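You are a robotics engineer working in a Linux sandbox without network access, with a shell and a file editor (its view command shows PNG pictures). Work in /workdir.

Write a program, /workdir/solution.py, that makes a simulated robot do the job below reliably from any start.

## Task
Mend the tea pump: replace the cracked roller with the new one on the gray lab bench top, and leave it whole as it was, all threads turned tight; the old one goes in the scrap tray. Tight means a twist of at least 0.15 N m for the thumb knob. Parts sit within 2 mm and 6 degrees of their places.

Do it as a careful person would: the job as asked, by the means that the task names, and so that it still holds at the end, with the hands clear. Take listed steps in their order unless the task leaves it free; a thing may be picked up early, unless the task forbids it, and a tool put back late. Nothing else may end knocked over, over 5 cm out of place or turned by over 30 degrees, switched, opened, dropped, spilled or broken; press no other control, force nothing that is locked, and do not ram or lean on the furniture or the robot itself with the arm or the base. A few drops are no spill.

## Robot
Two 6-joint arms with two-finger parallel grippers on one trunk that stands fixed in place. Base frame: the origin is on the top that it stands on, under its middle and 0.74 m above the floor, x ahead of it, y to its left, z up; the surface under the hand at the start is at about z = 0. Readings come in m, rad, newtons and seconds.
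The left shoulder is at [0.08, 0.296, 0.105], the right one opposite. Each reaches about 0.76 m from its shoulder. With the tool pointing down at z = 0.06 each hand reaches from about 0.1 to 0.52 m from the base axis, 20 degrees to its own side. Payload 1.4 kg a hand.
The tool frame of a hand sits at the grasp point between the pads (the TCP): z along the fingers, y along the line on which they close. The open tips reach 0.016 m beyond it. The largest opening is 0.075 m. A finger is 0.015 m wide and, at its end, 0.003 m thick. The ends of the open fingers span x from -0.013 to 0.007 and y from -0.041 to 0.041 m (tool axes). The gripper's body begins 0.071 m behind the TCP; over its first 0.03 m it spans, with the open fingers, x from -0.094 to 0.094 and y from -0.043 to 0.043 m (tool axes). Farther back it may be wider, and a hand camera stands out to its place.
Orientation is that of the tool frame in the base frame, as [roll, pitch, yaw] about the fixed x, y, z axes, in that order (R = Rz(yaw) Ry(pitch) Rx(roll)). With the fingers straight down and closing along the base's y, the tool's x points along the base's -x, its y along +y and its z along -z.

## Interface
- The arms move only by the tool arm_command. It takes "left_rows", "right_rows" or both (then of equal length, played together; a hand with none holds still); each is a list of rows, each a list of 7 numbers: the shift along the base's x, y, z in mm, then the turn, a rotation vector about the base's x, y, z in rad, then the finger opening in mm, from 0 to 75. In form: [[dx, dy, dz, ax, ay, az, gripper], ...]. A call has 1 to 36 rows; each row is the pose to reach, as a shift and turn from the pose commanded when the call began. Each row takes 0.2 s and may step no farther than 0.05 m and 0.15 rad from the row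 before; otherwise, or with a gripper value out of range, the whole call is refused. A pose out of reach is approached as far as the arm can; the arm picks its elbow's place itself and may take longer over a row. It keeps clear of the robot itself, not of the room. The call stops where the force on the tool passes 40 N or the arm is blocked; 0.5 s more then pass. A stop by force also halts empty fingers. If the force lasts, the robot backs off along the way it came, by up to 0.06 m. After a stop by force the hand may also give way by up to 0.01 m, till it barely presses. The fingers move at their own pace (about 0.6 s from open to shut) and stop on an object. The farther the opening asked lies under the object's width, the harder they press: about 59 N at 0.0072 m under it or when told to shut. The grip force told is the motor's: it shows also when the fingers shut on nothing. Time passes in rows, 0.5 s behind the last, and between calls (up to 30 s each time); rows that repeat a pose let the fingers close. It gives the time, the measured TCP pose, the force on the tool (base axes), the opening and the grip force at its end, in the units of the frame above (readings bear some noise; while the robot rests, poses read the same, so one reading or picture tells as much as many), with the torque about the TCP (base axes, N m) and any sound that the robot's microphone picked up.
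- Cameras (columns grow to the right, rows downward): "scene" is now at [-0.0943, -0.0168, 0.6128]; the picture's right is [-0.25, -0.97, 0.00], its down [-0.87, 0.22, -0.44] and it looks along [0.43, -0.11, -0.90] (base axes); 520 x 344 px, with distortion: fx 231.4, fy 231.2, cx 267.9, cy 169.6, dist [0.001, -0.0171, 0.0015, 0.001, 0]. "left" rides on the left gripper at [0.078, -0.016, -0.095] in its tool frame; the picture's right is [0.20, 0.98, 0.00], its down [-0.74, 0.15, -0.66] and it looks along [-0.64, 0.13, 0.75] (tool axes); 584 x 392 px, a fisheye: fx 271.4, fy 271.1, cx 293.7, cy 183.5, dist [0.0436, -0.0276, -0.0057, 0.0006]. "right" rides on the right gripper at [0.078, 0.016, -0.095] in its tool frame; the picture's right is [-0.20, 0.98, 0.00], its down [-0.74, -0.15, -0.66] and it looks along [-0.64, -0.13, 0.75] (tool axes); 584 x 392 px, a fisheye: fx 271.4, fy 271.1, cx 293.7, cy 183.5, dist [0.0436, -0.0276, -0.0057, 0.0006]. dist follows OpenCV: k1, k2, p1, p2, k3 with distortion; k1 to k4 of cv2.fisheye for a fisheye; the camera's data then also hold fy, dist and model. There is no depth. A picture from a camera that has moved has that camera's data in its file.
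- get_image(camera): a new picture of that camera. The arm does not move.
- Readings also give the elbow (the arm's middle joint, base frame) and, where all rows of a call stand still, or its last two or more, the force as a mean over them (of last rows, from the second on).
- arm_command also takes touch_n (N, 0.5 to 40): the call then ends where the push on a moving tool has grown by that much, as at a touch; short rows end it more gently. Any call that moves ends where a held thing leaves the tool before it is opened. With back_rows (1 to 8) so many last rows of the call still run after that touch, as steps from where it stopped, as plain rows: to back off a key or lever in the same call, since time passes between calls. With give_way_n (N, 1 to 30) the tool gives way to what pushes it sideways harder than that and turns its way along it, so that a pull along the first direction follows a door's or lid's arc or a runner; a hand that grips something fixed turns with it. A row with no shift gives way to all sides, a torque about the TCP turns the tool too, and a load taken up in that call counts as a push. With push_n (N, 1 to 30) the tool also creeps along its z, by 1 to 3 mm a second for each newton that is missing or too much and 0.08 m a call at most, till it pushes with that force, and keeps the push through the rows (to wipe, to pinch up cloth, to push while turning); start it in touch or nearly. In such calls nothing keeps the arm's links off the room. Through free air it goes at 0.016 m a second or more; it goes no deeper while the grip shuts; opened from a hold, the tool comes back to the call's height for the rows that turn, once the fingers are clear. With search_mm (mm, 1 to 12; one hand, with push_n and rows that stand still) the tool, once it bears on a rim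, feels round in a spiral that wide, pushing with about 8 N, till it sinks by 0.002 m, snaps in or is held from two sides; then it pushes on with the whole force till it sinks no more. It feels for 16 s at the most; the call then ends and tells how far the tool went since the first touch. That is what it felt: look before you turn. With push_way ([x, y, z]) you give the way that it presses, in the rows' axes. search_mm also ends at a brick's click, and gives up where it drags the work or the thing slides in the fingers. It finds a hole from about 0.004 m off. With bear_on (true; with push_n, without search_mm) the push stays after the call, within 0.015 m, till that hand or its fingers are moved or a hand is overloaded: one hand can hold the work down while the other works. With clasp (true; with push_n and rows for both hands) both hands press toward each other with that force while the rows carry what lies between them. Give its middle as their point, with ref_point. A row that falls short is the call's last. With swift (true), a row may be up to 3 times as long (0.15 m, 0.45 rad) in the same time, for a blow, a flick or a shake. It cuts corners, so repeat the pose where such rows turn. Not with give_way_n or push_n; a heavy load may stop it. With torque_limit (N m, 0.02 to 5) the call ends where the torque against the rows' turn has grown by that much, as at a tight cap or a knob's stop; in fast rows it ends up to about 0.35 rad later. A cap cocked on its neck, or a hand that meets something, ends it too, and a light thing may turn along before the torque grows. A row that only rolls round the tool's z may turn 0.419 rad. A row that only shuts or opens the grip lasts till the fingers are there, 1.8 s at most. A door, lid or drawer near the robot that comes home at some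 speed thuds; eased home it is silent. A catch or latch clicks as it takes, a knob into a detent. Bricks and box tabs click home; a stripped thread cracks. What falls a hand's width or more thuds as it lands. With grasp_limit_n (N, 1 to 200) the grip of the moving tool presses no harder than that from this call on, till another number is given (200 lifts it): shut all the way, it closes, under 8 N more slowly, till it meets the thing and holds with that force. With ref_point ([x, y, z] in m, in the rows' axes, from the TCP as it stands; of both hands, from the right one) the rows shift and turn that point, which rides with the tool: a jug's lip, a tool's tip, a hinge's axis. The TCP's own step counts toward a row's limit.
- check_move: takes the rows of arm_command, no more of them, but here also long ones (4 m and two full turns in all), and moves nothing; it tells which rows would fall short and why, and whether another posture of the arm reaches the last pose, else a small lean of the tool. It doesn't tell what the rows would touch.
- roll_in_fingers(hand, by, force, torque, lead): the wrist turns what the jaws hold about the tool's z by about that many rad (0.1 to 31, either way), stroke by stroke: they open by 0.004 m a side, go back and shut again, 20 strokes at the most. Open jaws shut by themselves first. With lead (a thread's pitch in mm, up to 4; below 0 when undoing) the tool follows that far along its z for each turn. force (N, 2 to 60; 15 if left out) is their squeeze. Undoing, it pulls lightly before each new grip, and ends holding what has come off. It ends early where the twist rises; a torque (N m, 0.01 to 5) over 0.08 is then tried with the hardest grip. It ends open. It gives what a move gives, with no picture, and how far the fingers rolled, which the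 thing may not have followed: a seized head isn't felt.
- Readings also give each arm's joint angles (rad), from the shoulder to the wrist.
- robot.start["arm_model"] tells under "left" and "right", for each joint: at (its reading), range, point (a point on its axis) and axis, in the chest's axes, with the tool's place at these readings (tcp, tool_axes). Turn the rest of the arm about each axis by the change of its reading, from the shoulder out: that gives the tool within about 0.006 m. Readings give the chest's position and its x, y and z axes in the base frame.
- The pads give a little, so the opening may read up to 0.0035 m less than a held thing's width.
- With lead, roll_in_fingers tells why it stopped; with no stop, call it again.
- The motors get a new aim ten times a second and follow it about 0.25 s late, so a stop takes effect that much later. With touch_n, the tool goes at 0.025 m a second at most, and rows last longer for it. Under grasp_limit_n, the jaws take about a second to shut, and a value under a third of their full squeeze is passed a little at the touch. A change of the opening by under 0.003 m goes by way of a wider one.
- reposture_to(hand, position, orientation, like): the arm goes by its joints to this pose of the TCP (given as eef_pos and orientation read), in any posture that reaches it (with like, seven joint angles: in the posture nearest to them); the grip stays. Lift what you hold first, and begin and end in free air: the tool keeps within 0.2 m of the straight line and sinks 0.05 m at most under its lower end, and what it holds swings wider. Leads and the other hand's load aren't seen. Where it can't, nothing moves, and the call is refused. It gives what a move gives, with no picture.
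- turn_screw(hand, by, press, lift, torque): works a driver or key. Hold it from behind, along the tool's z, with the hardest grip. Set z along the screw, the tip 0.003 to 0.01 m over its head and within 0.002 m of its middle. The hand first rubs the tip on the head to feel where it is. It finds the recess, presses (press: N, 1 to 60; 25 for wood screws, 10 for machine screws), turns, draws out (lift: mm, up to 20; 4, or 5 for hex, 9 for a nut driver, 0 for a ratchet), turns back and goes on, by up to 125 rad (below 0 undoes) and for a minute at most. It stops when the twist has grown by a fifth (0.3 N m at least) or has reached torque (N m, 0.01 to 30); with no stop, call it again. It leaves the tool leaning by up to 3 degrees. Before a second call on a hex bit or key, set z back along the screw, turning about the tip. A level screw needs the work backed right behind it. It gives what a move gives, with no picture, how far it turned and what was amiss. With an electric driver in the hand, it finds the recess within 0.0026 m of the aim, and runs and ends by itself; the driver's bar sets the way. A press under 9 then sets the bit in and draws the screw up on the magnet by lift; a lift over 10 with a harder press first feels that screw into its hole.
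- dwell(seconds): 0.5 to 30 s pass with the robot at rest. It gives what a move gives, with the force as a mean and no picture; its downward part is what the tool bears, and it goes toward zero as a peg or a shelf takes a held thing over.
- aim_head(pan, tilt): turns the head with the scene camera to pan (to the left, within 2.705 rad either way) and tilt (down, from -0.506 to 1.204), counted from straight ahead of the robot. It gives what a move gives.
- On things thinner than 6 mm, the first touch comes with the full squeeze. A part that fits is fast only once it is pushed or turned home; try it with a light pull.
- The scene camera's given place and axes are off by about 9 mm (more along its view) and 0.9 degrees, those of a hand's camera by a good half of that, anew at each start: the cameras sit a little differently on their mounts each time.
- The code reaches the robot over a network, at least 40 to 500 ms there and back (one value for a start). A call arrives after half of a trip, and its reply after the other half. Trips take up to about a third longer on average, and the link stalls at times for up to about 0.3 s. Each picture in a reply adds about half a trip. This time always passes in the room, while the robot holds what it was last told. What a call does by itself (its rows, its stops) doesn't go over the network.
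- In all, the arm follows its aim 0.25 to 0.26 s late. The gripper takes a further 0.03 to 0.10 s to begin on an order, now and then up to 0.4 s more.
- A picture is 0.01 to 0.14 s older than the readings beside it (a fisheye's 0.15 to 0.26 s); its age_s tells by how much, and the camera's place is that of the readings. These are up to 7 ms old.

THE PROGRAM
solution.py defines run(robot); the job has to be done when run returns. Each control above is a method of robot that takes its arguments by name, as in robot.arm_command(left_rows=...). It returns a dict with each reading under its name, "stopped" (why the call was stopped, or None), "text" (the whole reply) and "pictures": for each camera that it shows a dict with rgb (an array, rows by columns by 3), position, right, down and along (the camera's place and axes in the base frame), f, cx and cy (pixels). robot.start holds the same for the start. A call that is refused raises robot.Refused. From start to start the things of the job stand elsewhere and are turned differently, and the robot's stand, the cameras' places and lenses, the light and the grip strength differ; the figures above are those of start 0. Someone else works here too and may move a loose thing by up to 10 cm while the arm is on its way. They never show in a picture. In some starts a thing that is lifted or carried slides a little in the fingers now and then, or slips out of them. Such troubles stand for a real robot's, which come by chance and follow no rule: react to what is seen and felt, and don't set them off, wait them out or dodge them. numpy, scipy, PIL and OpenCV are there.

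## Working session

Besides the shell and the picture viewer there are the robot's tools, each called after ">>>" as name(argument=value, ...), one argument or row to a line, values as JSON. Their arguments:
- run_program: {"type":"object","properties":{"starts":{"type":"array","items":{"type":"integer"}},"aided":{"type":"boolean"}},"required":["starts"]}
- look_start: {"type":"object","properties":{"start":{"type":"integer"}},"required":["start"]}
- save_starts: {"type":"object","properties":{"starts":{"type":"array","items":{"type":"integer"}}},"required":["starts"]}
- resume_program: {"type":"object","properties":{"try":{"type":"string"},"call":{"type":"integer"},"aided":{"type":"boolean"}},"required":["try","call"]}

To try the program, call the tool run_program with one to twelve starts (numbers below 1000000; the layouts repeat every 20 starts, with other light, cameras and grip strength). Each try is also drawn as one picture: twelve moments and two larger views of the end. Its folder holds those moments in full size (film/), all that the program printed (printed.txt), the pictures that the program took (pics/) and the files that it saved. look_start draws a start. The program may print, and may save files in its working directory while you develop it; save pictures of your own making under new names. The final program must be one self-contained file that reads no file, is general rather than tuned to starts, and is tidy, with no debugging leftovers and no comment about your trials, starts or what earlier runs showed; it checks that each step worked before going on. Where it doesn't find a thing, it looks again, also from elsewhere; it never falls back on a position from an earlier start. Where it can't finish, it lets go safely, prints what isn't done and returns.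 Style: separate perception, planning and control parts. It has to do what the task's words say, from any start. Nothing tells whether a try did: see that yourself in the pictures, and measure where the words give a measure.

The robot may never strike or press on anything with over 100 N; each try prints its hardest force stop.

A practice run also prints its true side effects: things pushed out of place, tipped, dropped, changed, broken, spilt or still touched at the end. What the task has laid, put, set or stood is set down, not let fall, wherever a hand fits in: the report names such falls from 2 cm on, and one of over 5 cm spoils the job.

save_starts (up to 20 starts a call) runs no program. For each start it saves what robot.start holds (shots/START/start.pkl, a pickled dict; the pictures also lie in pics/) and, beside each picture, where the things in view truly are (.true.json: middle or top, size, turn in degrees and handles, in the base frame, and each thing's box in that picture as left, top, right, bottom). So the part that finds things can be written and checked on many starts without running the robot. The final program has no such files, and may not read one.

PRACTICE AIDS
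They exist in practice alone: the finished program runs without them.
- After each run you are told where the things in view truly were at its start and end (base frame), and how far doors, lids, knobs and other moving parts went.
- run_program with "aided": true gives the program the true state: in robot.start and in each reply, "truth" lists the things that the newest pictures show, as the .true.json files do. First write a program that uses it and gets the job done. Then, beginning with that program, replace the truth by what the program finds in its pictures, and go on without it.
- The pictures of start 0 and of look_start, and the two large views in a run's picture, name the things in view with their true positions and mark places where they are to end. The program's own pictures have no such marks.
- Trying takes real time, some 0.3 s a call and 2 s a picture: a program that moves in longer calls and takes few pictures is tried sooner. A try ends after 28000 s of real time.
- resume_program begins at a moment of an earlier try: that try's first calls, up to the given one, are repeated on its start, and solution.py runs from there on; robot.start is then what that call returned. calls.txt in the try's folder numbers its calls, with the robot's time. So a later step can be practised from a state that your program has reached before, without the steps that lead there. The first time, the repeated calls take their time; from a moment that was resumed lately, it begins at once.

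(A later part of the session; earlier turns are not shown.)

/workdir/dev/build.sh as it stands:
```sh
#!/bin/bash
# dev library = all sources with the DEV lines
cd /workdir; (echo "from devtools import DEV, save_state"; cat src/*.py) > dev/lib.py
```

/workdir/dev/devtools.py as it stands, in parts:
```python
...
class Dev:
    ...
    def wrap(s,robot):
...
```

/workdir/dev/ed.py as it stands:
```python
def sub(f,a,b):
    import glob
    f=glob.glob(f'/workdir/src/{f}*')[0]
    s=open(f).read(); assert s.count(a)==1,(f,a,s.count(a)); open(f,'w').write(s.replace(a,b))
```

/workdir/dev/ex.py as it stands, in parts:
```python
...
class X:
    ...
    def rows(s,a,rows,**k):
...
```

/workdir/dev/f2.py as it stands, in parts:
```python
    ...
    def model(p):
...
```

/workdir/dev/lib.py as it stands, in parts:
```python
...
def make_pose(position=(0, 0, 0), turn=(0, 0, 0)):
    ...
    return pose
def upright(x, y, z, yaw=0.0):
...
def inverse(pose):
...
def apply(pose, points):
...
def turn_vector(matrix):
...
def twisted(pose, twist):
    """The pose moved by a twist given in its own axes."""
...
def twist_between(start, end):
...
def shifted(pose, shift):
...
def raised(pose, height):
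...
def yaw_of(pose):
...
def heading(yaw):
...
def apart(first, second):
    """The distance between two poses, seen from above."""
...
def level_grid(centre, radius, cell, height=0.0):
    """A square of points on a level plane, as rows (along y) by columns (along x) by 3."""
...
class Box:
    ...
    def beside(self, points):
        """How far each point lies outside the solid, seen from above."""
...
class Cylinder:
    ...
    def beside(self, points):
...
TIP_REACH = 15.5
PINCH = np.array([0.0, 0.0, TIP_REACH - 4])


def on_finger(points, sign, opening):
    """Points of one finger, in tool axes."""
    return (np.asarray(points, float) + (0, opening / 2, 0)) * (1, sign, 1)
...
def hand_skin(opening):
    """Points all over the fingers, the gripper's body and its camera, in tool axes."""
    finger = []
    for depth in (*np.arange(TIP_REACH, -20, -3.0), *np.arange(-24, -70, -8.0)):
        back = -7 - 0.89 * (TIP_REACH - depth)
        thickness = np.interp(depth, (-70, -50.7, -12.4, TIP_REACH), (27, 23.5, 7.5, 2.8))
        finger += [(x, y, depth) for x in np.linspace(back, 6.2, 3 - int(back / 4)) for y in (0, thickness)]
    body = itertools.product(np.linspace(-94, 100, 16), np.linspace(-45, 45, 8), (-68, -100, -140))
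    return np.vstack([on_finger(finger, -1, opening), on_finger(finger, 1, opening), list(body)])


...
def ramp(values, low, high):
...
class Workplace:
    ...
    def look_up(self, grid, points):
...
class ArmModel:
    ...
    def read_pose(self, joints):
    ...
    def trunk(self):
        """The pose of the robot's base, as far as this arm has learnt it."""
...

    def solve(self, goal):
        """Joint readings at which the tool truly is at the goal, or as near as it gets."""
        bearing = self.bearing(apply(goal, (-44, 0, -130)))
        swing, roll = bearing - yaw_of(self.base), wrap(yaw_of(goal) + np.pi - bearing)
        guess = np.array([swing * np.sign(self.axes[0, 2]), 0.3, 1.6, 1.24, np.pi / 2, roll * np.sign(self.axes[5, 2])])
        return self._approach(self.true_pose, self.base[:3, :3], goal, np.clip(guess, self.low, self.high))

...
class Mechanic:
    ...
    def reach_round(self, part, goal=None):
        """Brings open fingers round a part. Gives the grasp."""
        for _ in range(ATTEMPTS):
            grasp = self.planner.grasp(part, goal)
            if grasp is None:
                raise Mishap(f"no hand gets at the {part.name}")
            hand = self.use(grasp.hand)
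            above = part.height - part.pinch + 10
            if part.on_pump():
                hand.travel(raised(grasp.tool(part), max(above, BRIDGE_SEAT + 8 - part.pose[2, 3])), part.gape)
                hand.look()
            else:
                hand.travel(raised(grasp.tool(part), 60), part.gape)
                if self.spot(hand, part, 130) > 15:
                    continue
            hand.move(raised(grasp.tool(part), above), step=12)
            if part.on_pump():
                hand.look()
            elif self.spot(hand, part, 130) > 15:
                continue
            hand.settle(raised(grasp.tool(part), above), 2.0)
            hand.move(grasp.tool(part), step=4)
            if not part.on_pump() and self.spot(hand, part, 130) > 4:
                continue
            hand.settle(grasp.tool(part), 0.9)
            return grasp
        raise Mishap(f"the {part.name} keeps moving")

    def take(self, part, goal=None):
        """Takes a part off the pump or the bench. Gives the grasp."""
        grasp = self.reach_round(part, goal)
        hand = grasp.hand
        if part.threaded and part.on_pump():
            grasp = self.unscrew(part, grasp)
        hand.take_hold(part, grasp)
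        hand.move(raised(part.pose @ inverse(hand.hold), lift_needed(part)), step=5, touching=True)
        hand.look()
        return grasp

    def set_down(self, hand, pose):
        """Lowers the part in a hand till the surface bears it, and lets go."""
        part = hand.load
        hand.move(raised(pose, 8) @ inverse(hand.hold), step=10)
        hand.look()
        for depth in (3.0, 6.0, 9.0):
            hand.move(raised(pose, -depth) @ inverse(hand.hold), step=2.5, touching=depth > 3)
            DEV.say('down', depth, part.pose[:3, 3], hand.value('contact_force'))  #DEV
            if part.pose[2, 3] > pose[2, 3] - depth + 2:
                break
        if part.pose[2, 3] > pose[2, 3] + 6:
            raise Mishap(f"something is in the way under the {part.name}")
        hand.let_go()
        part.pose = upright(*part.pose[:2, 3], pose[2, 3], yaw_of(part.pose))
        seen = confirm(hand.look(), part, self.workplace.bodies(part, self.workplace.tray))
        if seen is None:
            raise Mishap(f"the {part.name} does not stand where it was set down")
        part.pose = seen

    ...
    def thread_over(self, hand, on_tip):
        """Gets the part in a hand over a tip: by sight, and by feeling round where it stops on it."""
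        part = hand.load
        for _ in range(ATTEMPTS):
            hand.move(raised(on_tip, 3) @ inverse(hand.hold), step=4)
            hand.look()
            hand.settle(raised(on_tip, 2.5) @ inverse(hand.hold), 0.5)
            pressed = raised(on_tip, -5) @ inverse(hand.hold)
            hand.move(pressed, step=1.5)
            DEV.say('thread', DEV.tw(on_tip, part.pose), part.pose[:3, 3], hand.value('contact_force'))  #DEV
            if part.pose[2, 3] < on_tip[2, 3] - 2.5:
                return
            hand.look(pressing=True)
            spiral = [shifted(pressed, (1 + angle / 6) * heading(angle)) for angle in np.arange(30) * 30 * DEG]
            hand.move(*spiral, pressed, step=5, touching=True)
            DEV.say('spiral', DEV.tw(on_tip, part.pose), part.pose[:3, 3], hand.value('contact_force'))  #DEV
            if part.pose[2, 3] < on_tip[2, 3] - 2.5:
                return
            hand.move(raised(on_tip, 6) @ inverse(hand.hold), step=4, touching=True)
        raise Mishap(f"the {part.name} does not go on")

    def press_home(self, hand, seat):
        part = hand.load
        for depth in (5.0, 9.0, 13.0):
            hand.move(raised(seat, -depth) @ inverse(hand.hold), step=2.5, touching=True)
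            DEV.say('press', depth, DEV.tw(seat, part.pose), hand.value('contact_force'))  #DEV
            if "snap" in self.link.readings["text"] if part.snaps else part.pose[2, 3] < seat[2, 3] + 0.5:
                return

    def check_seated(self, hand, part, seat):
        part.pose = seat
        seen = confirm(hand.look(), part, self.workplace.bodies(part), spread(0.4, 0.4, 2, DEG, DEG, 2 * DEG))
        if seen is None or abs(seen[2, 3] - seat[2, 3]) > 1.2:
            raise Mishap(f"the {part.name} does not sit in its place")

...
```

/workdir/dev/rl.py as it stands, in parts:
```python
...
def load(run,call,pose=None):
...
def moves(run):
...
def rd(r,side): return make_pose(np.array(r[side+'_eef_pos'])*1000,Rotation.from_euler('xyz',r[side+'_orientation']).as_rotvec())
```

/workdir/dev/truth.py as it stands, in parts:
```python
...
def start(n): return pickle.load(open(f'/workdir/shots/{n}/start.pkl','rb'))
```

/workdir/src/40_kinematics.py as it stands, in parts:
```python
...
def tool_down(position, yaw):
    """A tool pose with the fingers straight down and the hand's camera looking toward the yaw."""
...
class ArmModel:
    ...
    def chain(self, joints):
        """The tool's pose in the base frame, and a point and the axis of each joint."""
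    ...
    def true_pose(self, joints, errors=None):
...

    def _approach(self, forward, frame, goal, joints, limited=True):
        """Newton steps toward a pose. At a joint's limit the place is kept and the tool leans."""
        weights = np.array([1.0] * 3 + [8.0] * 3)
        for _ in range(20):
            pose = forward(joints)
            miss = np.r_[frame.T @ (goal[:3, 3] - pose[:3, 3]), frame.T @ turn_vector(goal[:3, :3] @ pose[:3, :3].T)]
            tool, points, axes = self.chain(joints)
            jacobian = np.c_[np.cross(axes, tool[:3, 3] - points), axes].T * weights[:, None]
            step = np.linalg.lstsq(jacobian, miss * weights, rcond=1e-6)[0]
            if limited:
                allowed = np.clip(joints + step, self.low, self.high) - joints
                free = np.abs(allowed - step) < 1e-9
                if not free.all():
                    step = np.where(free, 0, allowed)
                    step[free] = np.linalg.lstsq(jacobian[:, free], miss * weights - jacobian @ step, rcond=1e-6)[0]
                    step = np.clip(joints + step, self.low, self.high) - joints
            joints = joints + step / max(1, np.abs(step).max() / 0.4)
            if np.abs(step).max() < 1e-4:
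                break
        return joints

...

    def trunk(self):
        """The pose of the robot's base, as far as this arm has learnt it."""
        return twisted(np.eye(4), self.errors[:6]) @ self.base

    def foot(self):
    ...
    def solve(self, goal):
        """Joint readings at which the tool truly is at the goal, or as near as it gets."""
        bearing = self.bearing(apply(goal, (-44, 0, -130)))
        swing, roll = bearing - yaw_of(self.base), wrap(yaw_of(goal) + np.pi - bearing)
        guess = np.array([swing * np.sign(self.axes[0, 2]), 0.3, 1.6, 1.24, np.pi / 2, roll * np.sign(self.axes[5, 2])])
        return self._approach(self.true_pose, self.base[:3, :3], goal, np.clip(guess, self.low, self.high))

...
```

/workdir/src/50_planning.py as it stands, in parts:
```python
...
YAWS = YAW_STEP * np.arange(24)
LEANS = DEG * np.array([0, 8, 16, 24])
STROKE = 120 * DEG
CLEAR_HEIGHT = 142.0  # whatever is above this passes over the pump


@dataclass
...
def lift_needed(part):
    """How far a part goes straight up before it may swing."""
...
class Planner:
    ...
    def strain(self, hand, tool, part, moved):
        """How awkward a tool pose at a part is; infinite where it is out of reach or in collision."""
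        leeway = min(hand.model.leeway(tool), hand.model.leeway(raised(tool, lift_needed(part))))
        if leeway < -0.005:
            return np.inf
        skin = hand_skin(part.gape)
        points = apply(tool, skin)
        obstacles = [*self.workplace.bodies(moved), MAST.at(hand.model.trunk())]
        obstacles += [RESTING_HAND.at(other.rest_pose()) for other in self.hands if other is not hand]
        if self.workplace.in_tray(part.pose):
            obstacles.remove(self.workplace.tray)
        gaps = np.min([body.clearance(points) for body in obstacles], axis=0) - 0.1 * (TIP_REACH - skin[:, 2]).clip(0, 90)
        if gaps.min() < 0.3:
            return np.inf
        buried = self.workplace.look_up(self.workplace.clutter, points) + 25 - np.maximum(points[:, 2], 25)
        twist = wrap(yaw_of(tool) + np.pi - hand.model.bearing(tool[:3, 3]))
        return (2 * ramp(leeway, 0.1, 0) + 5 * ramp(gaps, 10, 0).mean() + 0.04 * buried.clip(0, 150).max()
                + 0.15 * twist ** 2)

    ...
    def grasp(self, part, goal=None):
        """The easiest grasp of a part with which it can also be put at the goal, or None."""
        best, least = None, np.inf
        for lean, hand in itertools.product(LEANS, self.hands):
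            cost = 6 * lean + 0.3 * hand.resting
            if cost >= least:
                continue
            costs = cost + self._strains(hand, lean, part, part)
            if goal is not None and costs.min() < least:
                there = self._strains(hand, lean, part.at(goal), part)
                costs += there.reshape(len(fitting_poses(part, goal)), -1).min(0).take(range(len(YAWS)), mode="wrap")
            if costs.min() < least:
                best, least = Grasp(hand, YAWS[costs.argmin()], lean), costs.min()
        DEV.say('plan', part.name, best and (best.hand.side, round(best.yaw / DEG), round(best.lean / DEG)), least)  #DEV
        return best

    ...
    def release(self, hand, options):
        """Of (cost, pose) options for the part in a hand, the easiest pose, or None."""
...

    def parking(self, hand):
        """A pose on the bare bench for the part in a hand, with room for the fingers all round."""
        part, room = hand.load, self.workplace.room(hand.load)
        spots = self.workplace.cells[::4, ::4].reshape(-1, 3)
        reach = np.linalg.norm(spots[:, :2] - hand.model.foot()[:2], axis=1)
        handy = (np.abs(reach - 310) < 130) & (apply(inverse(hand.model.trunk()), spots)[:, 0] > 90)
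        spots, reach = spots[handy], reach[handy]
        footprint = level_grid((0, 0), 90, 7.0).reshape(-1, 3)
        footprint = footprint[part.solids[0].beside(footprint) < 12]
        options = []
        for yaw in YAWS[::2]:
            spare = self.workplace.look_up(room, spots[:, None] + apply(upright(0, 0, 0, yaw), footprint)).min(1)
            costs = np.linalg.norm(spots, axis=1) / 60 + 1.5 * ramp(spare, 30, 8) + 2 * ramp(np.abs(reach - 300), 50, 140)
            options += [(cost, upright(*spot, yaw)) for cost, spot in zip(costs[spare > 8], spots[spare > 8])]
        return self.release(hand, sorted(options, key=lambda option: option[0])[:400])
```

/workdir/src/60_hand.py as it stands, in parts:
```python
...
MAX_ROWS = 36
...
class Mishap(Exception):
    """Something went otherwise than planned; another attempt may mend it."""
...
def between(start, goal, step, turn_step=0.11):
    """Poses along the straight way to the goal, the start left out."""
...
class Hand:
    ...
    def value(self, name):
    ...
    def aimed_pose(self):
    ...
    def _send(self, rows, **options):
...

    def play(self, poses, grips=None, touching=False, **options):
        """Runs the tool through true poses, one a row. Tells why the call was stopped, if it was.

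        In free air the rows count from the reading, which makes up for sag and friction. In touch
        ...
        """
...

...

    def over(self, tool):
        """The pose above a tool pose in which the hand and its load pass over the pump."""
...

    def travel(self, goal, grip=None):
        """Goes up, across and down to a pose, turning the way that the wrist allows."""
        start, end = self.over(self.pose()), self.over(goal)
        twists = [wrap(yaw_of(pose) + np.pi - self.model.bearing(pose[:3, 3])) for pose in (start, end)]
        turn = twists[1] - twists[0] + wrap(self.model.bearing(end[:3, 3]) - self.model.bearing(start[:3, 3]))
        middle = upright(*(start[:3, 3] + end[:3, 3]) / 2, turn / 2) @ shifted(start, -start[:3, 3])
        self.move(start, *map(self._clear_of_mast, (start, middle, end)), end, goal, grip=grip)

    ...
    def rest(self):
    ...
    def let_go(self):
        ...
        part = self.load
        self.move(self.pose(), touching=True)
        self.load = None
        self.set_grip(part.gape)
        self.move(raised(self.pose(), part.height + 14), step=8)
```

```bash
cd /workdir/dev && grep -h "spin" ../runs/012_start5/log.txt | head -11; cat > t2.py <<'E'
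from rl import *
for run in ('012_start5','012_start6'):
    M=moves(run); C={}
    out=[]
    for c,(n,k,r) in M.items():
        if n!='arm_command': continue
        side='left' if 'left_rows' in k else 'right'; rows=k[side+'_rows']; R=rd(r,side)
        if side not in C or r['stopped']: C[side]=R.copy(); out.append((c,side,'STOP',str(r['stopped'])[:30])); continue
        x=rows[-1]; C[side][:3,3]+=x[:3]; C[side][:3,:3]=make_pose(turn=x[3:6])[:3,:3]@C[side][:3,:3]
        out.append((c,side,(R[:3,3]-C[side][:3,3]).round(1),np.degrees(turn_vector(R[:3,:3]@C[side][:3,:3].T)).round(1),len(rows)))
    i=[j for j,o in enumerate(out) if isinstance(o[2],str)][2]
    for o in out[i-3:i+22]: print(*o)
    print()
E
python t2.py; tail -8 ../runs/012_start9/log.txt
```

```text
[30] spin 56.8 22.8 [ 1.3   1.93 -0.91 -0.88  0.8   0.94] [-1.7  0.8 -6.5]
[31] spin 65.1 22.4 [ 2.    1.83 -0.59 -0.88  0.92  1.33] [-0.7  2.6 -5.1]
[32] spin 73.5 22.4 [ 2.    1.82 -0.35 -0.77  0.92  1.05] [-0.4  0.6 -4.8]
[33] spin 81.8 22.4 [ 1.4   1.92 -0.31 -0.94  0.8   0.99] [-1.3  1.2 -5.9]
[34] spin 90.1 22.8 [ 1.63  2.3  -0.66 -0.76  0.75  0.94] [-1.   1.  -5.7]
[35] spin 98.4 22.8 [ 1.81  1.5  -0.65 -0.72  0.93  1.05] [-0.3  0.4 -4.7]
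[36] spin 106.7 22.8 [ 1.42  1.9  -0.29 -0.88  0.74  0.94] [ 0.9  0.4 -4.6]
[37] spin 115.0 22.6 [ 1.83  1.98 -0.18 -0.71  0.87  1.05] [-1.1  1.1 -4.2]
[38] spin 123.5 22.4 [ 1.59  1.76 -0.48 -1.02  1.01  0.76] [-2.6  2.6 -4.8]
[39] spin 132.0 22.4 [-0.    0.67 -6.34 -0.28 -0.02  0.46] [ 0.5 -1.9  0.6]
[61] spin 175.2 22.8 [ 3.05 -0.22 -1.25 -0.52  0.82  0.79] [-2.3 -1.6 -7.7]
299 left [-1.1  1.9 -7. ] [1.1 1.2 0.7] 32
300 left [-0.2 -0.1  0.6] [ 0.2  0.3 -0.4] 9
301 left [-1.1  0.6  0.9] [ 0.3  0.4 -0.4] 3
302 left STOP stopped in row 15 (left hand):
303 left [-0.8 -1.2 -1.4] [ 0.3  0.4 -0.1] 6
304 left [-0.4 -0.7 -1.2] [0.2 0.2 0.1] 3
305 left STOP stopped in row 4 (left hand): 
306 left [-0.1  0.  -0.1] [-0.   0.  -0.1] 3
307 left [-0.3 -0.2 -0.1] [-0.   0.  -0.1] 2
308 left [-0.5 -0.2 -0.1] [-0.2 -0.2  0.2] 7
310 left [ 1.6 -1.6 -0.4] [-0.   0.1  0.6] 11
311 right [-0.6  2.8  4.2] [ 0.4 -0.2  0.3] 19
313 right [0.7 2.3 3.6] [ 0.4 -0.3  0. ] 7
315 right [1.2 2.9 3.8] [ 0.2 -0.3 -0.1] 7
317 right [1.1 2.7 2.1] [ 0.1 -0.3 -0.1] 4
318 right [1.4 3.  0.7] [-0.2 -0.3 -0.1] 4
319 right [1.2 2.1 0.9] [ 0.  -0.  -0.1] 4
320 right [0.7 0.8 1.1] [ 0.  -0.   0.1] 4
321 right [0.9 1.  1.4] [ 0.1  0.  -0. ] 2
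322 right [ 0.5  0.2 -1.8] [-0.5  0.2 -0.1] 11
324 right [1.  1.1 2.9] [ 0.3 -0.4  0.1] 15
326 right [-0.3  1.6  2.4] [ 0.2 -0.1  0.2] 6
328 right [-0.5  1.3  2.3] [0.1 0.1 0. ] 4
329 right [-0.1  1.7  1.7] [ 0.1  0.3 -0.2] 4
330 right [-0.3  1.7 -0.1] [-0.3  0.4 -0. ] 4

302 left [-1.5  0.8 -8.6] [0.5 1.  0.7] 32
303 left [-1.5  0.1 -2.6] [-0.1  0.6 -0.1] 9
304 left [-1.6  0.3 -2.4] [ 0.   0.5 -0.1] 3
305 left STOP stopped in row 10 (left hand):
306 left [-0.4 -1.1 -0.8] [-0.1  0.2 -0.3] 5
307 left [-1.1 -0.9 -0.4] [-0.   0.1 -0.3] 3
308 left STOP stopped in row 4 (left hand): 
309 left [-0.  0.  0.] [ 0.  0. -0.] 3
310 left [-0.1 -0.1  0. ] [ 0.  0. -0.] 2
311 left [-0.5 -0.4 -0.2] [-0.2 -0.   0.4] 7
313 left [ 0.7 -0.6 -1.1] [0.2 0.  0.7] 11
314 right [-1.5 -0.3  2.1] [-0.1 -0.1 -0.5] 20
316 right [-1.9 -0.6  2.1] [-0.3 -0.1 -0.6] 7
318 right [-2.7  0.2  2.1] [-0.3 -0.1 -0.5] 8
320 right [-2.7 -0.4  1.1] [-0.5 -0.1 -0.4] 2
321 right [-3.4 -1.5 -2.7] [-0.8  0.2 -0.4] 10
323 right [-3.2 -0.8  0.9] [-0.6 -0.3 -0.4] 14
325 right [-3.1  0.  -0.7] [-0.8 -0.1 -0.2] 6
327 right [-3.2  0.5 -1.9] [-0.9  0.2 -0.1] 4
328 right [-3.6  0.1 -2.5] [-0.9  0.1 -0.1] 4
329 right [-3.4 -0.4 -2.2] [-1.  -0.  -0.2] 4
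330 right [-3.2 -0.8 -1.9] [-1.  -0.1 -0.4] 4
331 right [-2.7 -0.7  2.7] [-0.6 -0.4 -0.5] 9
333 right [-3.7 -1.1 -1.9] [-1.   0.3 -0.5] 34
334 right [-1.6 -0.4 -6. ] [-0.4  1.  -0.3] 25

[128] look right 210 230 innov [ 0.68 -0.21  0.15  0.01 -0.07 -0.15] at [ -0.46  -0.99 119.71]
[128] settled [-0.45 -1.    1.21]
[130] settled [ 0.14 -0.02  0.4 ]
[131] took rotor disc 52.8 [ 0.35 -0.   -0.9 ]
[133] look right 185 207 innov [ 0.38  0.16  0.23 -0.05 -0.09 -0.11] at [ -0.11  -1.52 135.29]
[133]    hold 91 105 [-0.16  0.26 -0.33  0.89  0.56 -0.1 ] [ -0.43  -0.97 119.06   0.84   0.52  -0.17] TRUE [ -1.  -1. 123.] -90.0 1
[133] release [-112.  144.    0.    0.    0.  150.] 4.88
[134]    TEXT arm_command right hand out of reach, approached as far as the arm can: row 29 (row 29: the arm would meet the robot's body; short by 0.039 m and 0.122 rad)
```

```bash
cd /workdir/dev && cat > t2.py <<'E'
from rl import *
import glob
M=moves('012_start9')
r0=M[132][2]; n,k,r=M[134]
R=rd(r0,'right'); print(R[:3,3],np.degrees(yaw_of(R)+np.pi),r0['right_joint angles'])
for x in k['right_rows'][::3]: print(R[:3,3]+x[:3], np.degrees(yaw_of(make_pose(turn=x[3:6])@R)+np.pi).round())
print(r['right_eef_pos'],r['right_joint angles'],r['right_elbow'])
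m,P=pickle.load(open(glob.glob('../runs/012_start9/st/*end.pkl')[0],'rb'))
print(m.scene_base[:3,3],np.degrees(yaw_of(m.scene_base)),P)
print(m.hands[1].model.low,m.hands[1].model.high)
M=moves('012_start13'); c=max(M); n,k,r=M[c]; print(r['text'][:300]); side='left' if 'left_rows' in k else 'right'
r0=M[max(x for x in M if x<c)][2]; R=rd(r0,side); print(R[:3,3],np.degrees(yaw_of(R)+np.pi),r0[side+'_joint angles'])
for x in k[side+'_rows'][::2]: print(R[:3,3]+x[:3], np.degrees(yaw_of(make_pose(turn=x[3:6])@R)+np.pi).round())
print(r[side+'_joint angles'])
E
python t2.py; grep -n "plan\|release" ../runs/012_start13/log.txt | tail -4; tail -3 ../runs/012_start13/log.txt
```

```text
[286.1 -24.6 137.8] 297.45634800181875 [0.764, 0.251, 0.0, 1.492, 1.381, 1.569, 1.854]
[286.37 -24.9  161.21] 297.0
[272.18  -5.82 161.41] 316.0
[257.82  13.26 161.77] 335.0
[243.27  32.27 162.25] 353.0
[228.58  51.14 162.82] 12.0
[213.79  69.82 163.45] 31.0
[198.96  88.27 164.11] 49.0
[184.17 106.48 164.79] 68.0
[138.28 127.17 137.94] 86.0
[ 30.01 153.2   56.06] 100.0
[-78.25 179.23 -25.82] 113.0
[ 27.75 155.83  46.18] 103.0
[0.0243, 0.1568, 0.0579] [1.833, 0.756, 0.0, 1.124, 1.073, 2.117, 0.073] [0.0079, -0.1059, 0.2969]
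[-302.37   24.73   -0.18] 1.156809458734892 [285. -25.   0.]
[-2.55 -1.51  0.06 -1.51  0.06 -2.03] [2.99 2.03 3.02 1.51 3.08 2.03]
time_s: 407.3
left_eef_pos: [0.288, -0.1008, 0.1774]
left_orientation: [-2.937, 0.18, 3.119]
left_contact_force: [3.3, -4.2, 3.3]
left_wrist_torque: [0.03, 0.03, -0.03]
left_gripper_width: 0.0168
left_finger_force: 44.0
left_joint angles: [0.986, 0.731, 0.0, 0.607, 1.534, 1.599, 0.942]
left_elbow: [
[280.8 -97.9  92.2] 16.134070592584564 [0.963, 0.801, 0.0, 0.838, 1.468, 1.546, 1.246]
[281.17 -97.6  120.37] 16.0
[282.02 -97.12 177.08] 18.0
[285.3  -99.05 178.55] 5.0
[ 291.54 -102.73  181.63] 352.0
[ 297.78 -106.41  184.71] 337.0
[ 304.02 -110.09  187.79] 322.0
[ 302.34 -112.63  190.09] 306.0
[ 292.74 -114.03  191.6 ] 291.0
[ 283.13 -115.43  193.12] 277.0
[ 284.72 -111.09  186.01] 290.0
[ 286.3  -106.76  178.9 ] 304.0
[254.54 -97.91 176.58] 318.0
[ 242.54 -108.41  171.34] 305.0
[ 197.01 -136.23  151.47] 288.0
[ 151.48 -164.05  131.6 ] 272.0
[  97.43 -187.55   97.07] 264.0
[  34.85 -206.74   47.87] 263.0
[ 106.45 -167.4    69.61] 277.0
[0.986, 0.731, 0.0, 0.607, 1.534, 1.599, 0.942]
116:[124] release [-160.  -64.    0.    0.    0.   30.] 4.35
130:[135] plan cracked roller ('left', 0, 0) 0.64
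138:[143] release [  -2. -168.    4.    0.    0.   15.] 0.27
142:[145] release [   5.41 -171.2     4.     -0.     -0.   -150.  ] 0.37
[145] confirm scrap tray 85 107 0.0 [   5.41 -171.2     1.19    0.      0.    117.45] TRUE [   4. -172.   13.] -62.0 0
[145] release [   5.41 -171.2     4.     -0.     -0.   -150.  ] 0.37
[146]    TEXT arm_command left hand out of reach, approached as far as the arm can: row 7 (row 7: joint 4 at its end (1 is at the shoulder); short by 0.006 m and 0.122 rad)
```

```bash
cd /workdir/dev && cp -r ../src ../src_v1 && cat > e1.py <<'E'
from ed import sub
# ---- robust solver
s=open('/workdir/src/40_kinematics.py').read()
a=s.index('    def _approach'); b=s.index('    def trunk')
s=s[:a]+'''    def _approach(self, forward, frame, goal, joints, margin):
        """Damped Newton steps toward a pose. At a joint's limit the place is kept and the tool leans."""
        weights = np.array([1.0] * 3 + [12.0] * 3)
        low, high = self.low + margin, self.high - margin
        joints = np.clip(joints, low, high)
        for _ in range(25):
            pose = forward(joints)
            miss = np.r_[frame.T @ (goal[:3, 3] - pose[:3, 3]), frame.T @ turn_vector(goal[:3, :3] @ pose[:3, :3].T)] * weights
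            tool, points, axes = self.chain(joints)
            jacobian = np.c_[np.cross(axes, tool[:3, 3] - points), axes].T * weights[:, None]
            for _ in range(3):
                step = np.linalg.solve(jacobian.T @ jacobian + (1e-3 + 0.02 * miss @ miss) * np.eye(6), jacobian.T @ miss)
                blocked = np.where(step > 0, joints >= high, joints <= low) & (step != 0)
                if not blocked.any():
                    break
                jacobian[:, blocked] = 0
            joints = np.clip(joints + step / max(1, np.abs(step).max() / 0.4), low, high)
            if np.abs(step).max() < 3e-4:
                break
        return joints

    def joints_of_reading(self, pose, rough_joints):
        return self._approach(self.read_pose, np.eye(3), pose, rough_joints, -1.0)

'''+s[b:]
s=s.replace('''        return self._approach(self.true_pose, self.base[:3, :3], goal, np.clip(guess, self.low, self.high))''',
'''        return self._approach(self.true_pose, self.base[:3, :3], goal, guess, 0.06 * ramp(goal[2, 3], 145, 175))''')
open('/workdir/src/40_kinematics.py','w').write(s)
E
python e1.py; bash build.sh; cat > t2.py <<'E'
from rl import *
import glob,time
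m,P=pickle.load(open(glob.glob('../runs/012_start9/st/*end.pkl')[0],'rb'))
rng=np.random.default_rng(1)
for h in m.hands:
    M=h.model; t=time.time(); bad=[]; lean=[]
    for i in range(500):
        r=rng.uniform(150,480); b=rng.uniform(-1.6,1.6); z=rng.uniform(5,200); tw=rng.uniform(-1.8,1.8); l=rng.choice([0,0,0,0.3,-0.3])
        g=tool_down((*(M.foot()+r*heading(b))[:2],z),b+tw)@make_pose(turn=(0,-l,0))
        j=M.solve(g); e=twist_between(g,M.true_pose(j))
        if np.linalg.norm(e[:3])>0.5: bad.append((r,z,tw,l,np.linalg.norm(e[:3]),np.linalg.norm(e[3:]),*j))
        elif np.linalg.norm(e[3:])>0.01 and l==0: lean.append((r,z,tw,np.linalg.norm(e[3:]),*j))
    print((time.time()-t)/500,len(bad),len(lean)); print(np.array(bad)[:8]); print(np.array(sorted(lean,key=lambda x:-x[3]))[:5])
E
python t2.py
```

```text
0.004657751083374024 1 101
[[153.2  186.58   1.05  -0.3    4.68   0.52   0.03  -0.55   2.03   1.45   1.25   0.54]]
[[474.24 198.78   0.39   0.42   0.24   0.72   0.57   1.45   1.55   0.38]
 [468.27 189.65  -0.54   0.38  -0.41   0.71   0.63   1.45   1.59  -0.52]
 [467.62 193.74   0.74   0.37  -0.2    0.69   0.66   1.45   1.55   0.7 ]
 [460.51 197.7    0.93   0.35   0.88   0.62   0.73   1.45   1.54   0.89]
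 [434.32 187.34   0.32   0.31  -1.37   0.62   0.79   1.45   1.57   0.3 ]]
0.003732193946838379 1 91
[[150.3  199.17  -1.61   0.     2.68   0.38  -0.67  -0.68   2.01   1.45   1.44   1.2 ]]
[[460.8  175.2    0.     0.34  -0.94   0.74   0.59   1.45   1.58   0.04]
 [474.41 182.38  -1.45   0.28  -1.54   0.66   0.73   1.45   1.57   1.42]
 [473.45 150.83  -0.49   0.28  -0.53   0.86   0.49   1.49   1.57   0.51]
 [152.2  195.55   0.05   0.27   0.52  -0.47   1.88   1.45   1.56  -0.01]
 [394.69 192.95   0.15   0.26   1.37   0.47   0.93   1.45   1.56  -0.09]]
```

```bash
cd /workdir/dev && cat > e2.py <<'E'
from ed import sub
# ---- catalogue
sub('20','''    body = itertools.product(np.linspace(-94, 100, 16), np.linspace(-45, 45, 8), (-68, -100, -140))
    return np.vstack([on_finger(finger, -1, opening), on_finger(finger, 1, opening), list(body)])''',
'''    body = itertools.product(np.linspace(-94, 8, 9), np.linspace(-45, 45, 8), (-68, -100))
    camera = itertools.product(np.linspace(20, 96, 7), (-26, -9, 9, 26), (-86, -115))
    return np.vstack([on_finger(finger, -1, opening), on_finger(finger, 1, opening), list(body), list(camera)])''')
sub('20','''PINCH = np.array([0.0, 0.0, TIP_REACH - 4])
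''','''PINCH = np.array([0.0, 0.0, TIP_REACH - 4])
ROLL_AXIS = np.array([-44.0, 0.0, 0.0])
WRIST_SKIN = np.array([*itertools.product(np.linspace(-95, 30, 6), (-32, 0, 32), (-136, -200, -265)),
                       *itertools.product(np.linspace(50, 250, 11), (-32, 32), (-240,))])
''')
sub('40','apply(goal, (-44, 0, -130))','apply(goal, ROLL_AXIS - 130 * UP)')
sub('40','''    def solve(self, goal):
        """Joint readings at which the tool truly is at the goal, or as near as it gets."""
        bearing = self.bearing(apply(goal, ROLL_AXIS - 130 * UP))
        swing, roll = bearing - yaw_of(self.base), wrap(yaw_of(goal) + np.pi - bearing)
''','''    def roll(self, tool):
        """How far the wrist is rolled at a tool pose."""
        return wrap(yaw_of(tool) + np.pi - self.bearing(apply(tool, ROLL_AXIS - 130 * UP)))

    def solve(self, goal):
        """Joint readings at which the tool truly is at the goal, or as near as it gets."""
        roll = self.roll(goal)
        swing = wrap(yaw_of(goal) + np.pi - roll - yaw_of(self.base))
''')
# ---- planning
sub('50','''        skin = hand_skin(part.gape)
        points = apply(tool, skin)
''','''        roll = hand.model.roll(tool)
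        skin = np.vstack([hand_skin(part.gape), apply(upright(*ROLL_AXIS, roll), WRIST_SKIN)])
        points = apply(tool, skin)
''')
sub('50','''        twist = wrap(yaw_of(tool) + np.pi - hand.model.bearing(tool[:3, 3]))
        return (2 * ramp(leeway, 0.1, 0) + 5 * ramp(gaps, 10, 0).mean() + 0.04 * buried.clip(0, 150).max()
                + 0.15 * twist ** 2)''','''        reach = apart(tool @ make_pose(ROLL_AXIS), make_pose(hand.model.foot()))
        return (2 * ramp(leeway, 0.1, 0) + 5 * ramp(gaps, 10, 0).mean() + 0.04 * buried.clip(0, 200).max()
                + 0.15 * roll ** 2 + 1.5 * ramp(reach, 380, 500))''')
sub('50','''        """The easiest grasp of a part with which it can also be put at the goal, or None."""
        best, least = None, np.inf
        for lean, hand in itertools.product(LEANS, self.hands):
            cost = 6 * lean + 0.3 * hand.resting
''','''        """The easiest grasp of a part with which it can also be put at the goal or else be parked, or None."""
        best, least = None, np.inf
        detours = {hand: 0.0 if goal is not None else self._parking_places(hand, part)[0][0] for hand in self.hands}
        for lean, hand in itertools.product(LEANS, self.hands):
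            cost = 6 * lean + 0.3 * hand.resting + detours[hand]
''')
s=open('/workdir/src/50_planning.py').read()
a=s.index('    def parking')
s=s[:a]+'''    def _parking_places(self, hand, part):
        """Poses on the bench for a part, with their costs, the best first: near the pump, with room all round."""
        room, spots = self.workplace.room(part), self.workplace.cells[::4, ::4].reshape(-1, 3)
        reach = np.linalg.norm(spots[:, :2] - hand.model.foot()[:2], axis=1)
        handy = (np.abs(reach - 300) < 130) & (apply(inverse(hand.model.trunk()), spots)[:, 0] > 90)
        spots, reach = spots[handy], reach[handy]
        footprint = level_grid((0, 0), 90, 7.0).reshape(-1, 3)
        footprint = footprint[part.solids[0].beside(footprint) < 12]
        options = []
        for yaw in YAWS[::2]:
            spare = self.workplace.look_up(room, spots[:, None] + apply(upright(0, 0, 0, yaw), footprint)).min(1)
            costs = (np.linalg.norm(spots, axis=1) / 60 + 1.5 * ramp(spare, 30, 8) + NO_ROOM * (spare < 8)
                     + 2 * ramp(np.abs(reach - 290), 50, 140))
            options += [(cost, upright(*spot, yaw)) for cost, spot in zip(costs, spots)]
        return sorted(options, key=lambda option: option[0])[:600]

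    def parking(self, hand):
        """A pose on the bare bench for the part in a hand, or None."""
        return self.release(hand, [option for option in self._parking_places(hand, hand.load) if option[0] < NO_ROOM])
'''
s=s.replace('''passes over the pump
''','''passes over the pump
NO_ROOM = 100.0  # the cost of a parking place that is not clear
''')
open('/workdir/src/50_planning.py','w').write(s)
# ---- hand
s=open('/workdir/src/60_hand.py').read()
a=s.index('    def play'); b=s.index('    def over')
s=s[:a]+'''    def _aim_for(self, pose):
        joints = self.model.solve(pose @ inverse(self.correction))
        if np.linalg.norm((self.model.true_pose(joints) @ self.correction - pose)[:3, 3]) > 10:
            raise Mishap(f"the way is out of the {self.side} hand's reach")
        return self.model.read_pose(joints)

    def play(self, poses, grips, **options):
        """Runs the tool through true poses, one a row. Tells why the call was stopped, if it was."""
        aims = [self._aim_for(pose) for pose in poses]
        turn_step, self.resting = 0.44 if options.get("swift") else 0.148, False
        steps = [(aim, grip) for start, end, grip in zip([self.aim] + aims, aims, grips)
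                 for aim in between(start, end, 48, turn_step)]
        for first in range(0, len(steps), MAX_ROWS):
            batch = steps[first:first + MAX_ROWS]
            rows = [[*(aim - self.aim)[:3, 3], *turn_vector(aim[:3, :3] @ self.aim[:3, :3].T), grip] for aim, grip in batch]
            self.aim = batch[-1][0]
            stopped = self._send(rows, **options)
            if stopped:
                return stopped
        return None

    def move(self, *goals, step=30.0, grip=None):
        """Moves in straight lines through the goals, by at most step mm a row, and comes to rest."""
        poses = [self.aimed_pose()]
        for goal in goals:
            poses += [] if np.allclose(poses[-1], goal) else between(poses[-1], goal, step)
        poses = poses[1:] + poses[-1:] * 3
        stopped = self.play(poses, [self.grip if grip is None else grip] * len(poses))
        if stopped:
            raise Mishap(f"the {self.side} hand was stopped: {stopped}")

    def _move_freely(self, *goals, **options):
        """Rows count from the robot's own aim, which is not told; in free air the tool rests on it on average."""
        self.move(*goals, **options)
        DEV.say('      lag', (self.reading - self.aim)[:3, 3])  #DEV
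        self.aim = twisted(self.aim, 0.25 * twist_between(self.aim, self.reading))

    def nudge(self, goal, step):
        """A short move that makes up for the way by which the tool now trails its aim."""
        self.move(goal @ inverse(self.reading) @ self.aim, step=step)

    def settle(self, goal, tolerance):
        """Nudges the tool till it is at the goal."""
        for _ in range(4):
            miss = apply(self.pose(), PINCH) - apply(goal, PINCH)
            if np.linalg.norm(miss * (1, 1, 0.6)) < tolerance:
                break
            self.nudge(goal, 30)
        DEV.say('settled', apply(self.pose(), PINCH) - apply(goal, PINCH))  #DEV

    def rise(self, height, step):
        self._move_freely(raised(self.aimed_pose(), height + (self.pose() - self.aimed_pose())[2, 3]), step=step)

'''+s[b:]
open('/workdir/src/60_hand.py','w').write(s)
sub('60','self.over(self.pose()), self.over(goal)','self.over(self.aimed_pose()), self.over(goal)')
sub('60','''        twists = [wrap(yaw_of(pose) + np.pi - self.model.bearing(pose[:3, 3])) for pose in (start, end)]
        turn = twists[1] - twists[0] + wrap(self.model.bearing(end[:3, 3]) - self.model.bearing(start[:3, 3]))
''','''        rolled = self.model.roll(end) - self.model.roll(start)
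        turn = rolled + wrap(yaw_of(end) - yaw_of(start) - rolled)
''')
sub('60','self.move(start, *map','self._move_freely(start, *map')
sub('60','''        self.move(self.pose(), touching=True)
''','''        self.move(self.pose())
''')
sub('60','self.move(raised(self.pose(), part.height + 14), step=8)','self.rise(part.height + 16, 8)')
# ---- job
sub('70','hand.move(grasp.tool(part), step=4)','hand.nudge(grasp.tool(part), 4)')
sub('70','''        hand.move(raised(part.pose @ inverse(hand.hold), lift_needed(part)), step=5, touching=True)
''','''        hand.rise(part.pose @ inverse(hand.hold), lift_needed(part), 5)
''')
sub('60','''    def rise(self, height, step):
        self._move_freely(raised(self.aimed_pose(), height + (self.pose() - self.aimed_pose())[2, 3]), step=step)
''','''    def rise(self, start, height, step):
        self._move_freely(start, raised(start, height), step=step)
''')
sub('60','self.rise(part.height + 16, 8)','self.rise(self.pose(), part.height + 16, 8)')
sub('70','''        for depth in (3.0, 6.0, 9.0):
            hand.move(raised(pose, -depth) @ inverse(hand.hold), step=2.5, touching=depth > 3)
            DEV.say('down', depth, part.pose[:3, 3], hand.value('contact_force'))  #DEV
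            if part.pose[2, 3] > pose[2, 3] - depth + 2:
                break
''','''        hand.nudge(raised(pose, -3) @ inverse(hand.hold), 2.5)
        for depth in (3.0, 6.0):
            DEV.say('down', depth, part.pose[:3, 3], hand.value('contact_force'))  #DEV
            if part.pose[2, 3] < pose[2, 3] - depth + 2:
                hand.move(raised(hand.aimed_pose(), -3))
''')
sub('70','''            pressed = raised(on_tip, -5) @ inverse(hand.hold)
            hand.move(pressed, step=1.5)
''','''            hand.nudge(raised(on_tip, -5) @ inverse(hand.hold), 1.5)
''')
sub('70','''            spiral = [shifted(pressed, (1 + angle / 6) * heading(angle)) for angle in np.arange(30) * 30 * DEG]
            hand.move(*spiral, pressed, step=5, touching=True)
''','''            pressed = raised(on_tip, -7) @ inverse(hand.hold)
            spiral = [shifted(pressed, (1 + angle / 5) * heading(angle)) for angle in np.arange(30) * 30 * DEG]
            hand.move(*spiral, pressed, step=5)
''')
sub('70','hand.move(raised(on_tip, 6) @ inverse(hand.hold), step=4, touching=True)','hand.move(raised(on_tip, 9) @ inverse(hand.hold), step=4)')
sub('70','''        for depth in (5.0, 9.0, 13.0):
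            hand.move(raised(seat, -depth) @ inverse(hand.hold), step=2.5, touching=True)''','''        for depth in (7.0, 12.0, 17.0):
            hand.move(raised(seat, -depth) @ inverse(hand.hold), step=2.5)''')
sub('70','abs(seen[2, 3] - seat[2, 3]) > 1.2','abs(seen[2, 3] - seat[2, 3]) > 2')
E
python e2.py; grep -h " thread \| spiral \| press " ../runs/012_start{5,6,8,10}/log.txt | cut -c1-150 | head -60
```

```text
[182] thread [ 0.22  0.2  -4.03  0.07 -0.25  0.1 ] [-18.91   0.28  93.47] [ 1.7 -0.6  1.2]
[183] press 5.0 [ 0.37 -0.17 -0.68 -0.6  -0.35  0.18] [ 0.8 -0.3  1.9]
[206] thread [-0.2   0.69 -4.02  0.11  0.09  0.17] [ -0.2    0.69 112.48] [ 0.4 -0.4  0.5]
[213] thread [-0.32  0.46 -2.08  0.03  0.08  0.01] [-0.32  0.46 95.42] [ 0.1 -0.2  0.5]
[215] spiral [ 0.08  0.61 -3.33 -0.36  0.34  0.07] [ 0.08  0.61 94.17] [-1.8  1.4 -1.1]
[216] press 5.0 [-0.1   0.3  -0.66 -0.39  0.29 -0.04] [ 0.1 -0.4  1.8]
[240] thread [-0.28  0.44 -4.45 -0.06 -0.02 -0.18] [ -0.39   0.35 112.05] [ 1.1 -2.   0.4]
[241] press 5.0 [ 0.06 -0.03 -0.2  -0.7  -0.27 -0.14] [ 1.5 -1.4  2.4]
[261] thread [ 0.17 -0.16 -2.57 -0.18 -0.3  -0.22] [  0.17  -0.16 122.43] [ 0.5 -0.7 -1. ]
[268] thread [-0.28  0.5  -5.88  0.31  0.17  0.03] [ -0.28   0.5  110.62] [ 0.7 -1.2  0.1]
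[269] press 5.0 [-0.32  0.28 -0.48  0.01  0.03 -0.05] [ 2.2 -1.4  4.1]
[290] thread [-0.31 -0.36 -3.73 -0.05  0.2  -0.3 ] [ -0.39  55.73 121.27] [ 0.8 -1.4 -0.1]
[332] thread [ 0.8   0.43 -2.61  0.28 -0.23  0.09] [  0.8  -55.57 122.39] [ 0.5  1.3 -0.1]
[185] thread [ 0.17  0.55 -3.62  0.32  0.09  0.05] [-18.51  -0.31  93.88] [-0.5  0.2  0.1]
[186] press 5.0 [ 0.01  1.47  2.8   0.73 -0.13  0.23] [ 0.1 -0.6  2.7]
[187] press 9.0 [ 0.4   1.44 -1.11  0.73 -0.13  0.12] [-0.3 -0.2  3.9]
[209] thread [ 0.27 -0.63 -2.87 -0.51 -0.28  0.05] [  0.27  -0.63 113.63] [-0.1  0.5 -0.5]
[212] thread [-0.68 -0.32 -4.2   0.36 -0.16 -0.08] [-0.68 -0.32 93.3 ] [ 0.8  0.7 -0.7]
[213] press 5.0 [-0.27 -0.5  -0.6   0.31 -0.25 -0.08] [ 1.7 -1.3  4.6]
[233] thread [-0.06  0.12 -2.87 -0.2  -0.4   0.08] [ -0.06   0.12 113.63] [ 0.9 -0.4  1.3]
[234] press 5.0 [ 0.37  0.14 -0.48 -0.28 -0.55  0.09] [0.7 0.1 3.4]
[260] thread [ 0.29  0.04 -4.    0.14 -0.22 -0.17] [  0.29   0.04 121.  ] [ 0.6 -0.5  0.2]
[267] thread [ 0.1  -0.68 -3.3  -0.26 -0.    0.02] [  0.1   -0.68 113.2 ] [ 0.  -0.5 -0.3]
[268] press 5.0 [ 0.02 -0.65  0.2  -0.31 -0.11 -0.02] [ 1.2 -1.   2.1]
[293] thread [ 0.12  0.24 -4.46  0.17  0.08 -0.4 ] [  0.12  56.24 120.54] [-0.7 -0.2  0.6]
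[331] thread [ 0.64  0.23 -0.33  0.45 -0.27 -0.13] [  0.64 -55.77 124.67] [0.8 0.6 1.3]
[333] spiral [-0.6  -0.24 -5.12  0.    0.39 -0.18] [ -0.6  -56.24 119.88] [1.6 0.8 0.3]
[172] thread [ 0.   -0.28 -1.35  0.04 -0.   -0.19] [-18.81  -0.19  96.15] [ 0.2 -0.6  0. ]
[174] spiral [-0.02 -0.32 -2.68 -0.31  0.36 -0.16] [-18.79  -0.23  94.82] [-1.9  2.2 -0.8]
[175] press 5.0 [-0.76 -0.41  0.35 -0.05  0.37 -0.26] [ 1.7 -2.2  2.5]
[169] thread [-0.19 -0.23 -5.3   0.23 -0.1   0.06] [-19.13  -0.27  92.2 ] [ 0.5 -1.8 -0.9]
[170] press 5.0 [-0.14 -0.4  -0.48 -0.34 -0.07 -0.24] [ 0.4 -0.2  1.8]
[196] thread [ 0.52 -0.47 -2.85 -0.05  0.03  0.12] [  0.52  -0.47 113.65] [ 0.7 -1.4  0.2]
[201] thread [ 0.28 -0.35 -3.45 -0.1  -0.07 -0.11] [ 0.28 -0.35 94.05] [-0.3 -1.3  1.1]
[202] press 5.0 [ 0.39 -0.03 -1.16 -0.31 -0.17 -0.  ] [ 0.9 -1.   2.1]
[226] thread [ 0.68 -0.81 -2.95  0.04 -0.   -0.05] [  0.68  -0.81 113.55] [ 1.4 -1.3  0.7]
[227] press 5.0 [ 0.51 -0.87 -0.53 -0.03  0.   -0.12] [ 1.7 -2.1  3.6]
[247] thread [ 0.38  0.2  -3.63  0.25 -0.01 -0.01] [ -0.38  -0.2  121.37] [ 0.6 -0.4  1. ]
[254] thread [ 0.31 -0.04 -4.36 -0.23 -0.25  0.12] [ -0.31   0.04 112.14] [-0.8 -0.4  0. ]
[255] press 5.0 [ 0.58  0.03  0.05 -0.23 -0.2   0.01] [ 2.2 -1.6  3.5]
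[280] thread [ 0.4  -0.21 -4.54 -0.05  0.2   0.12] [  0.24  55.62 120.46] [1.5 0.3 2.1]
[321] thread [ 0.07 -0.17 -0.59  0.37 -0.22 -0.06] [  0.02 -56.19 124.41] [1.2 1.8 2.6]
[323] spiral [-0.56 -0.3  -4.48  0.04  0.12 -0.08] [ -0.62 -56.14 120.52] [0.4 1.9 1.1]
```

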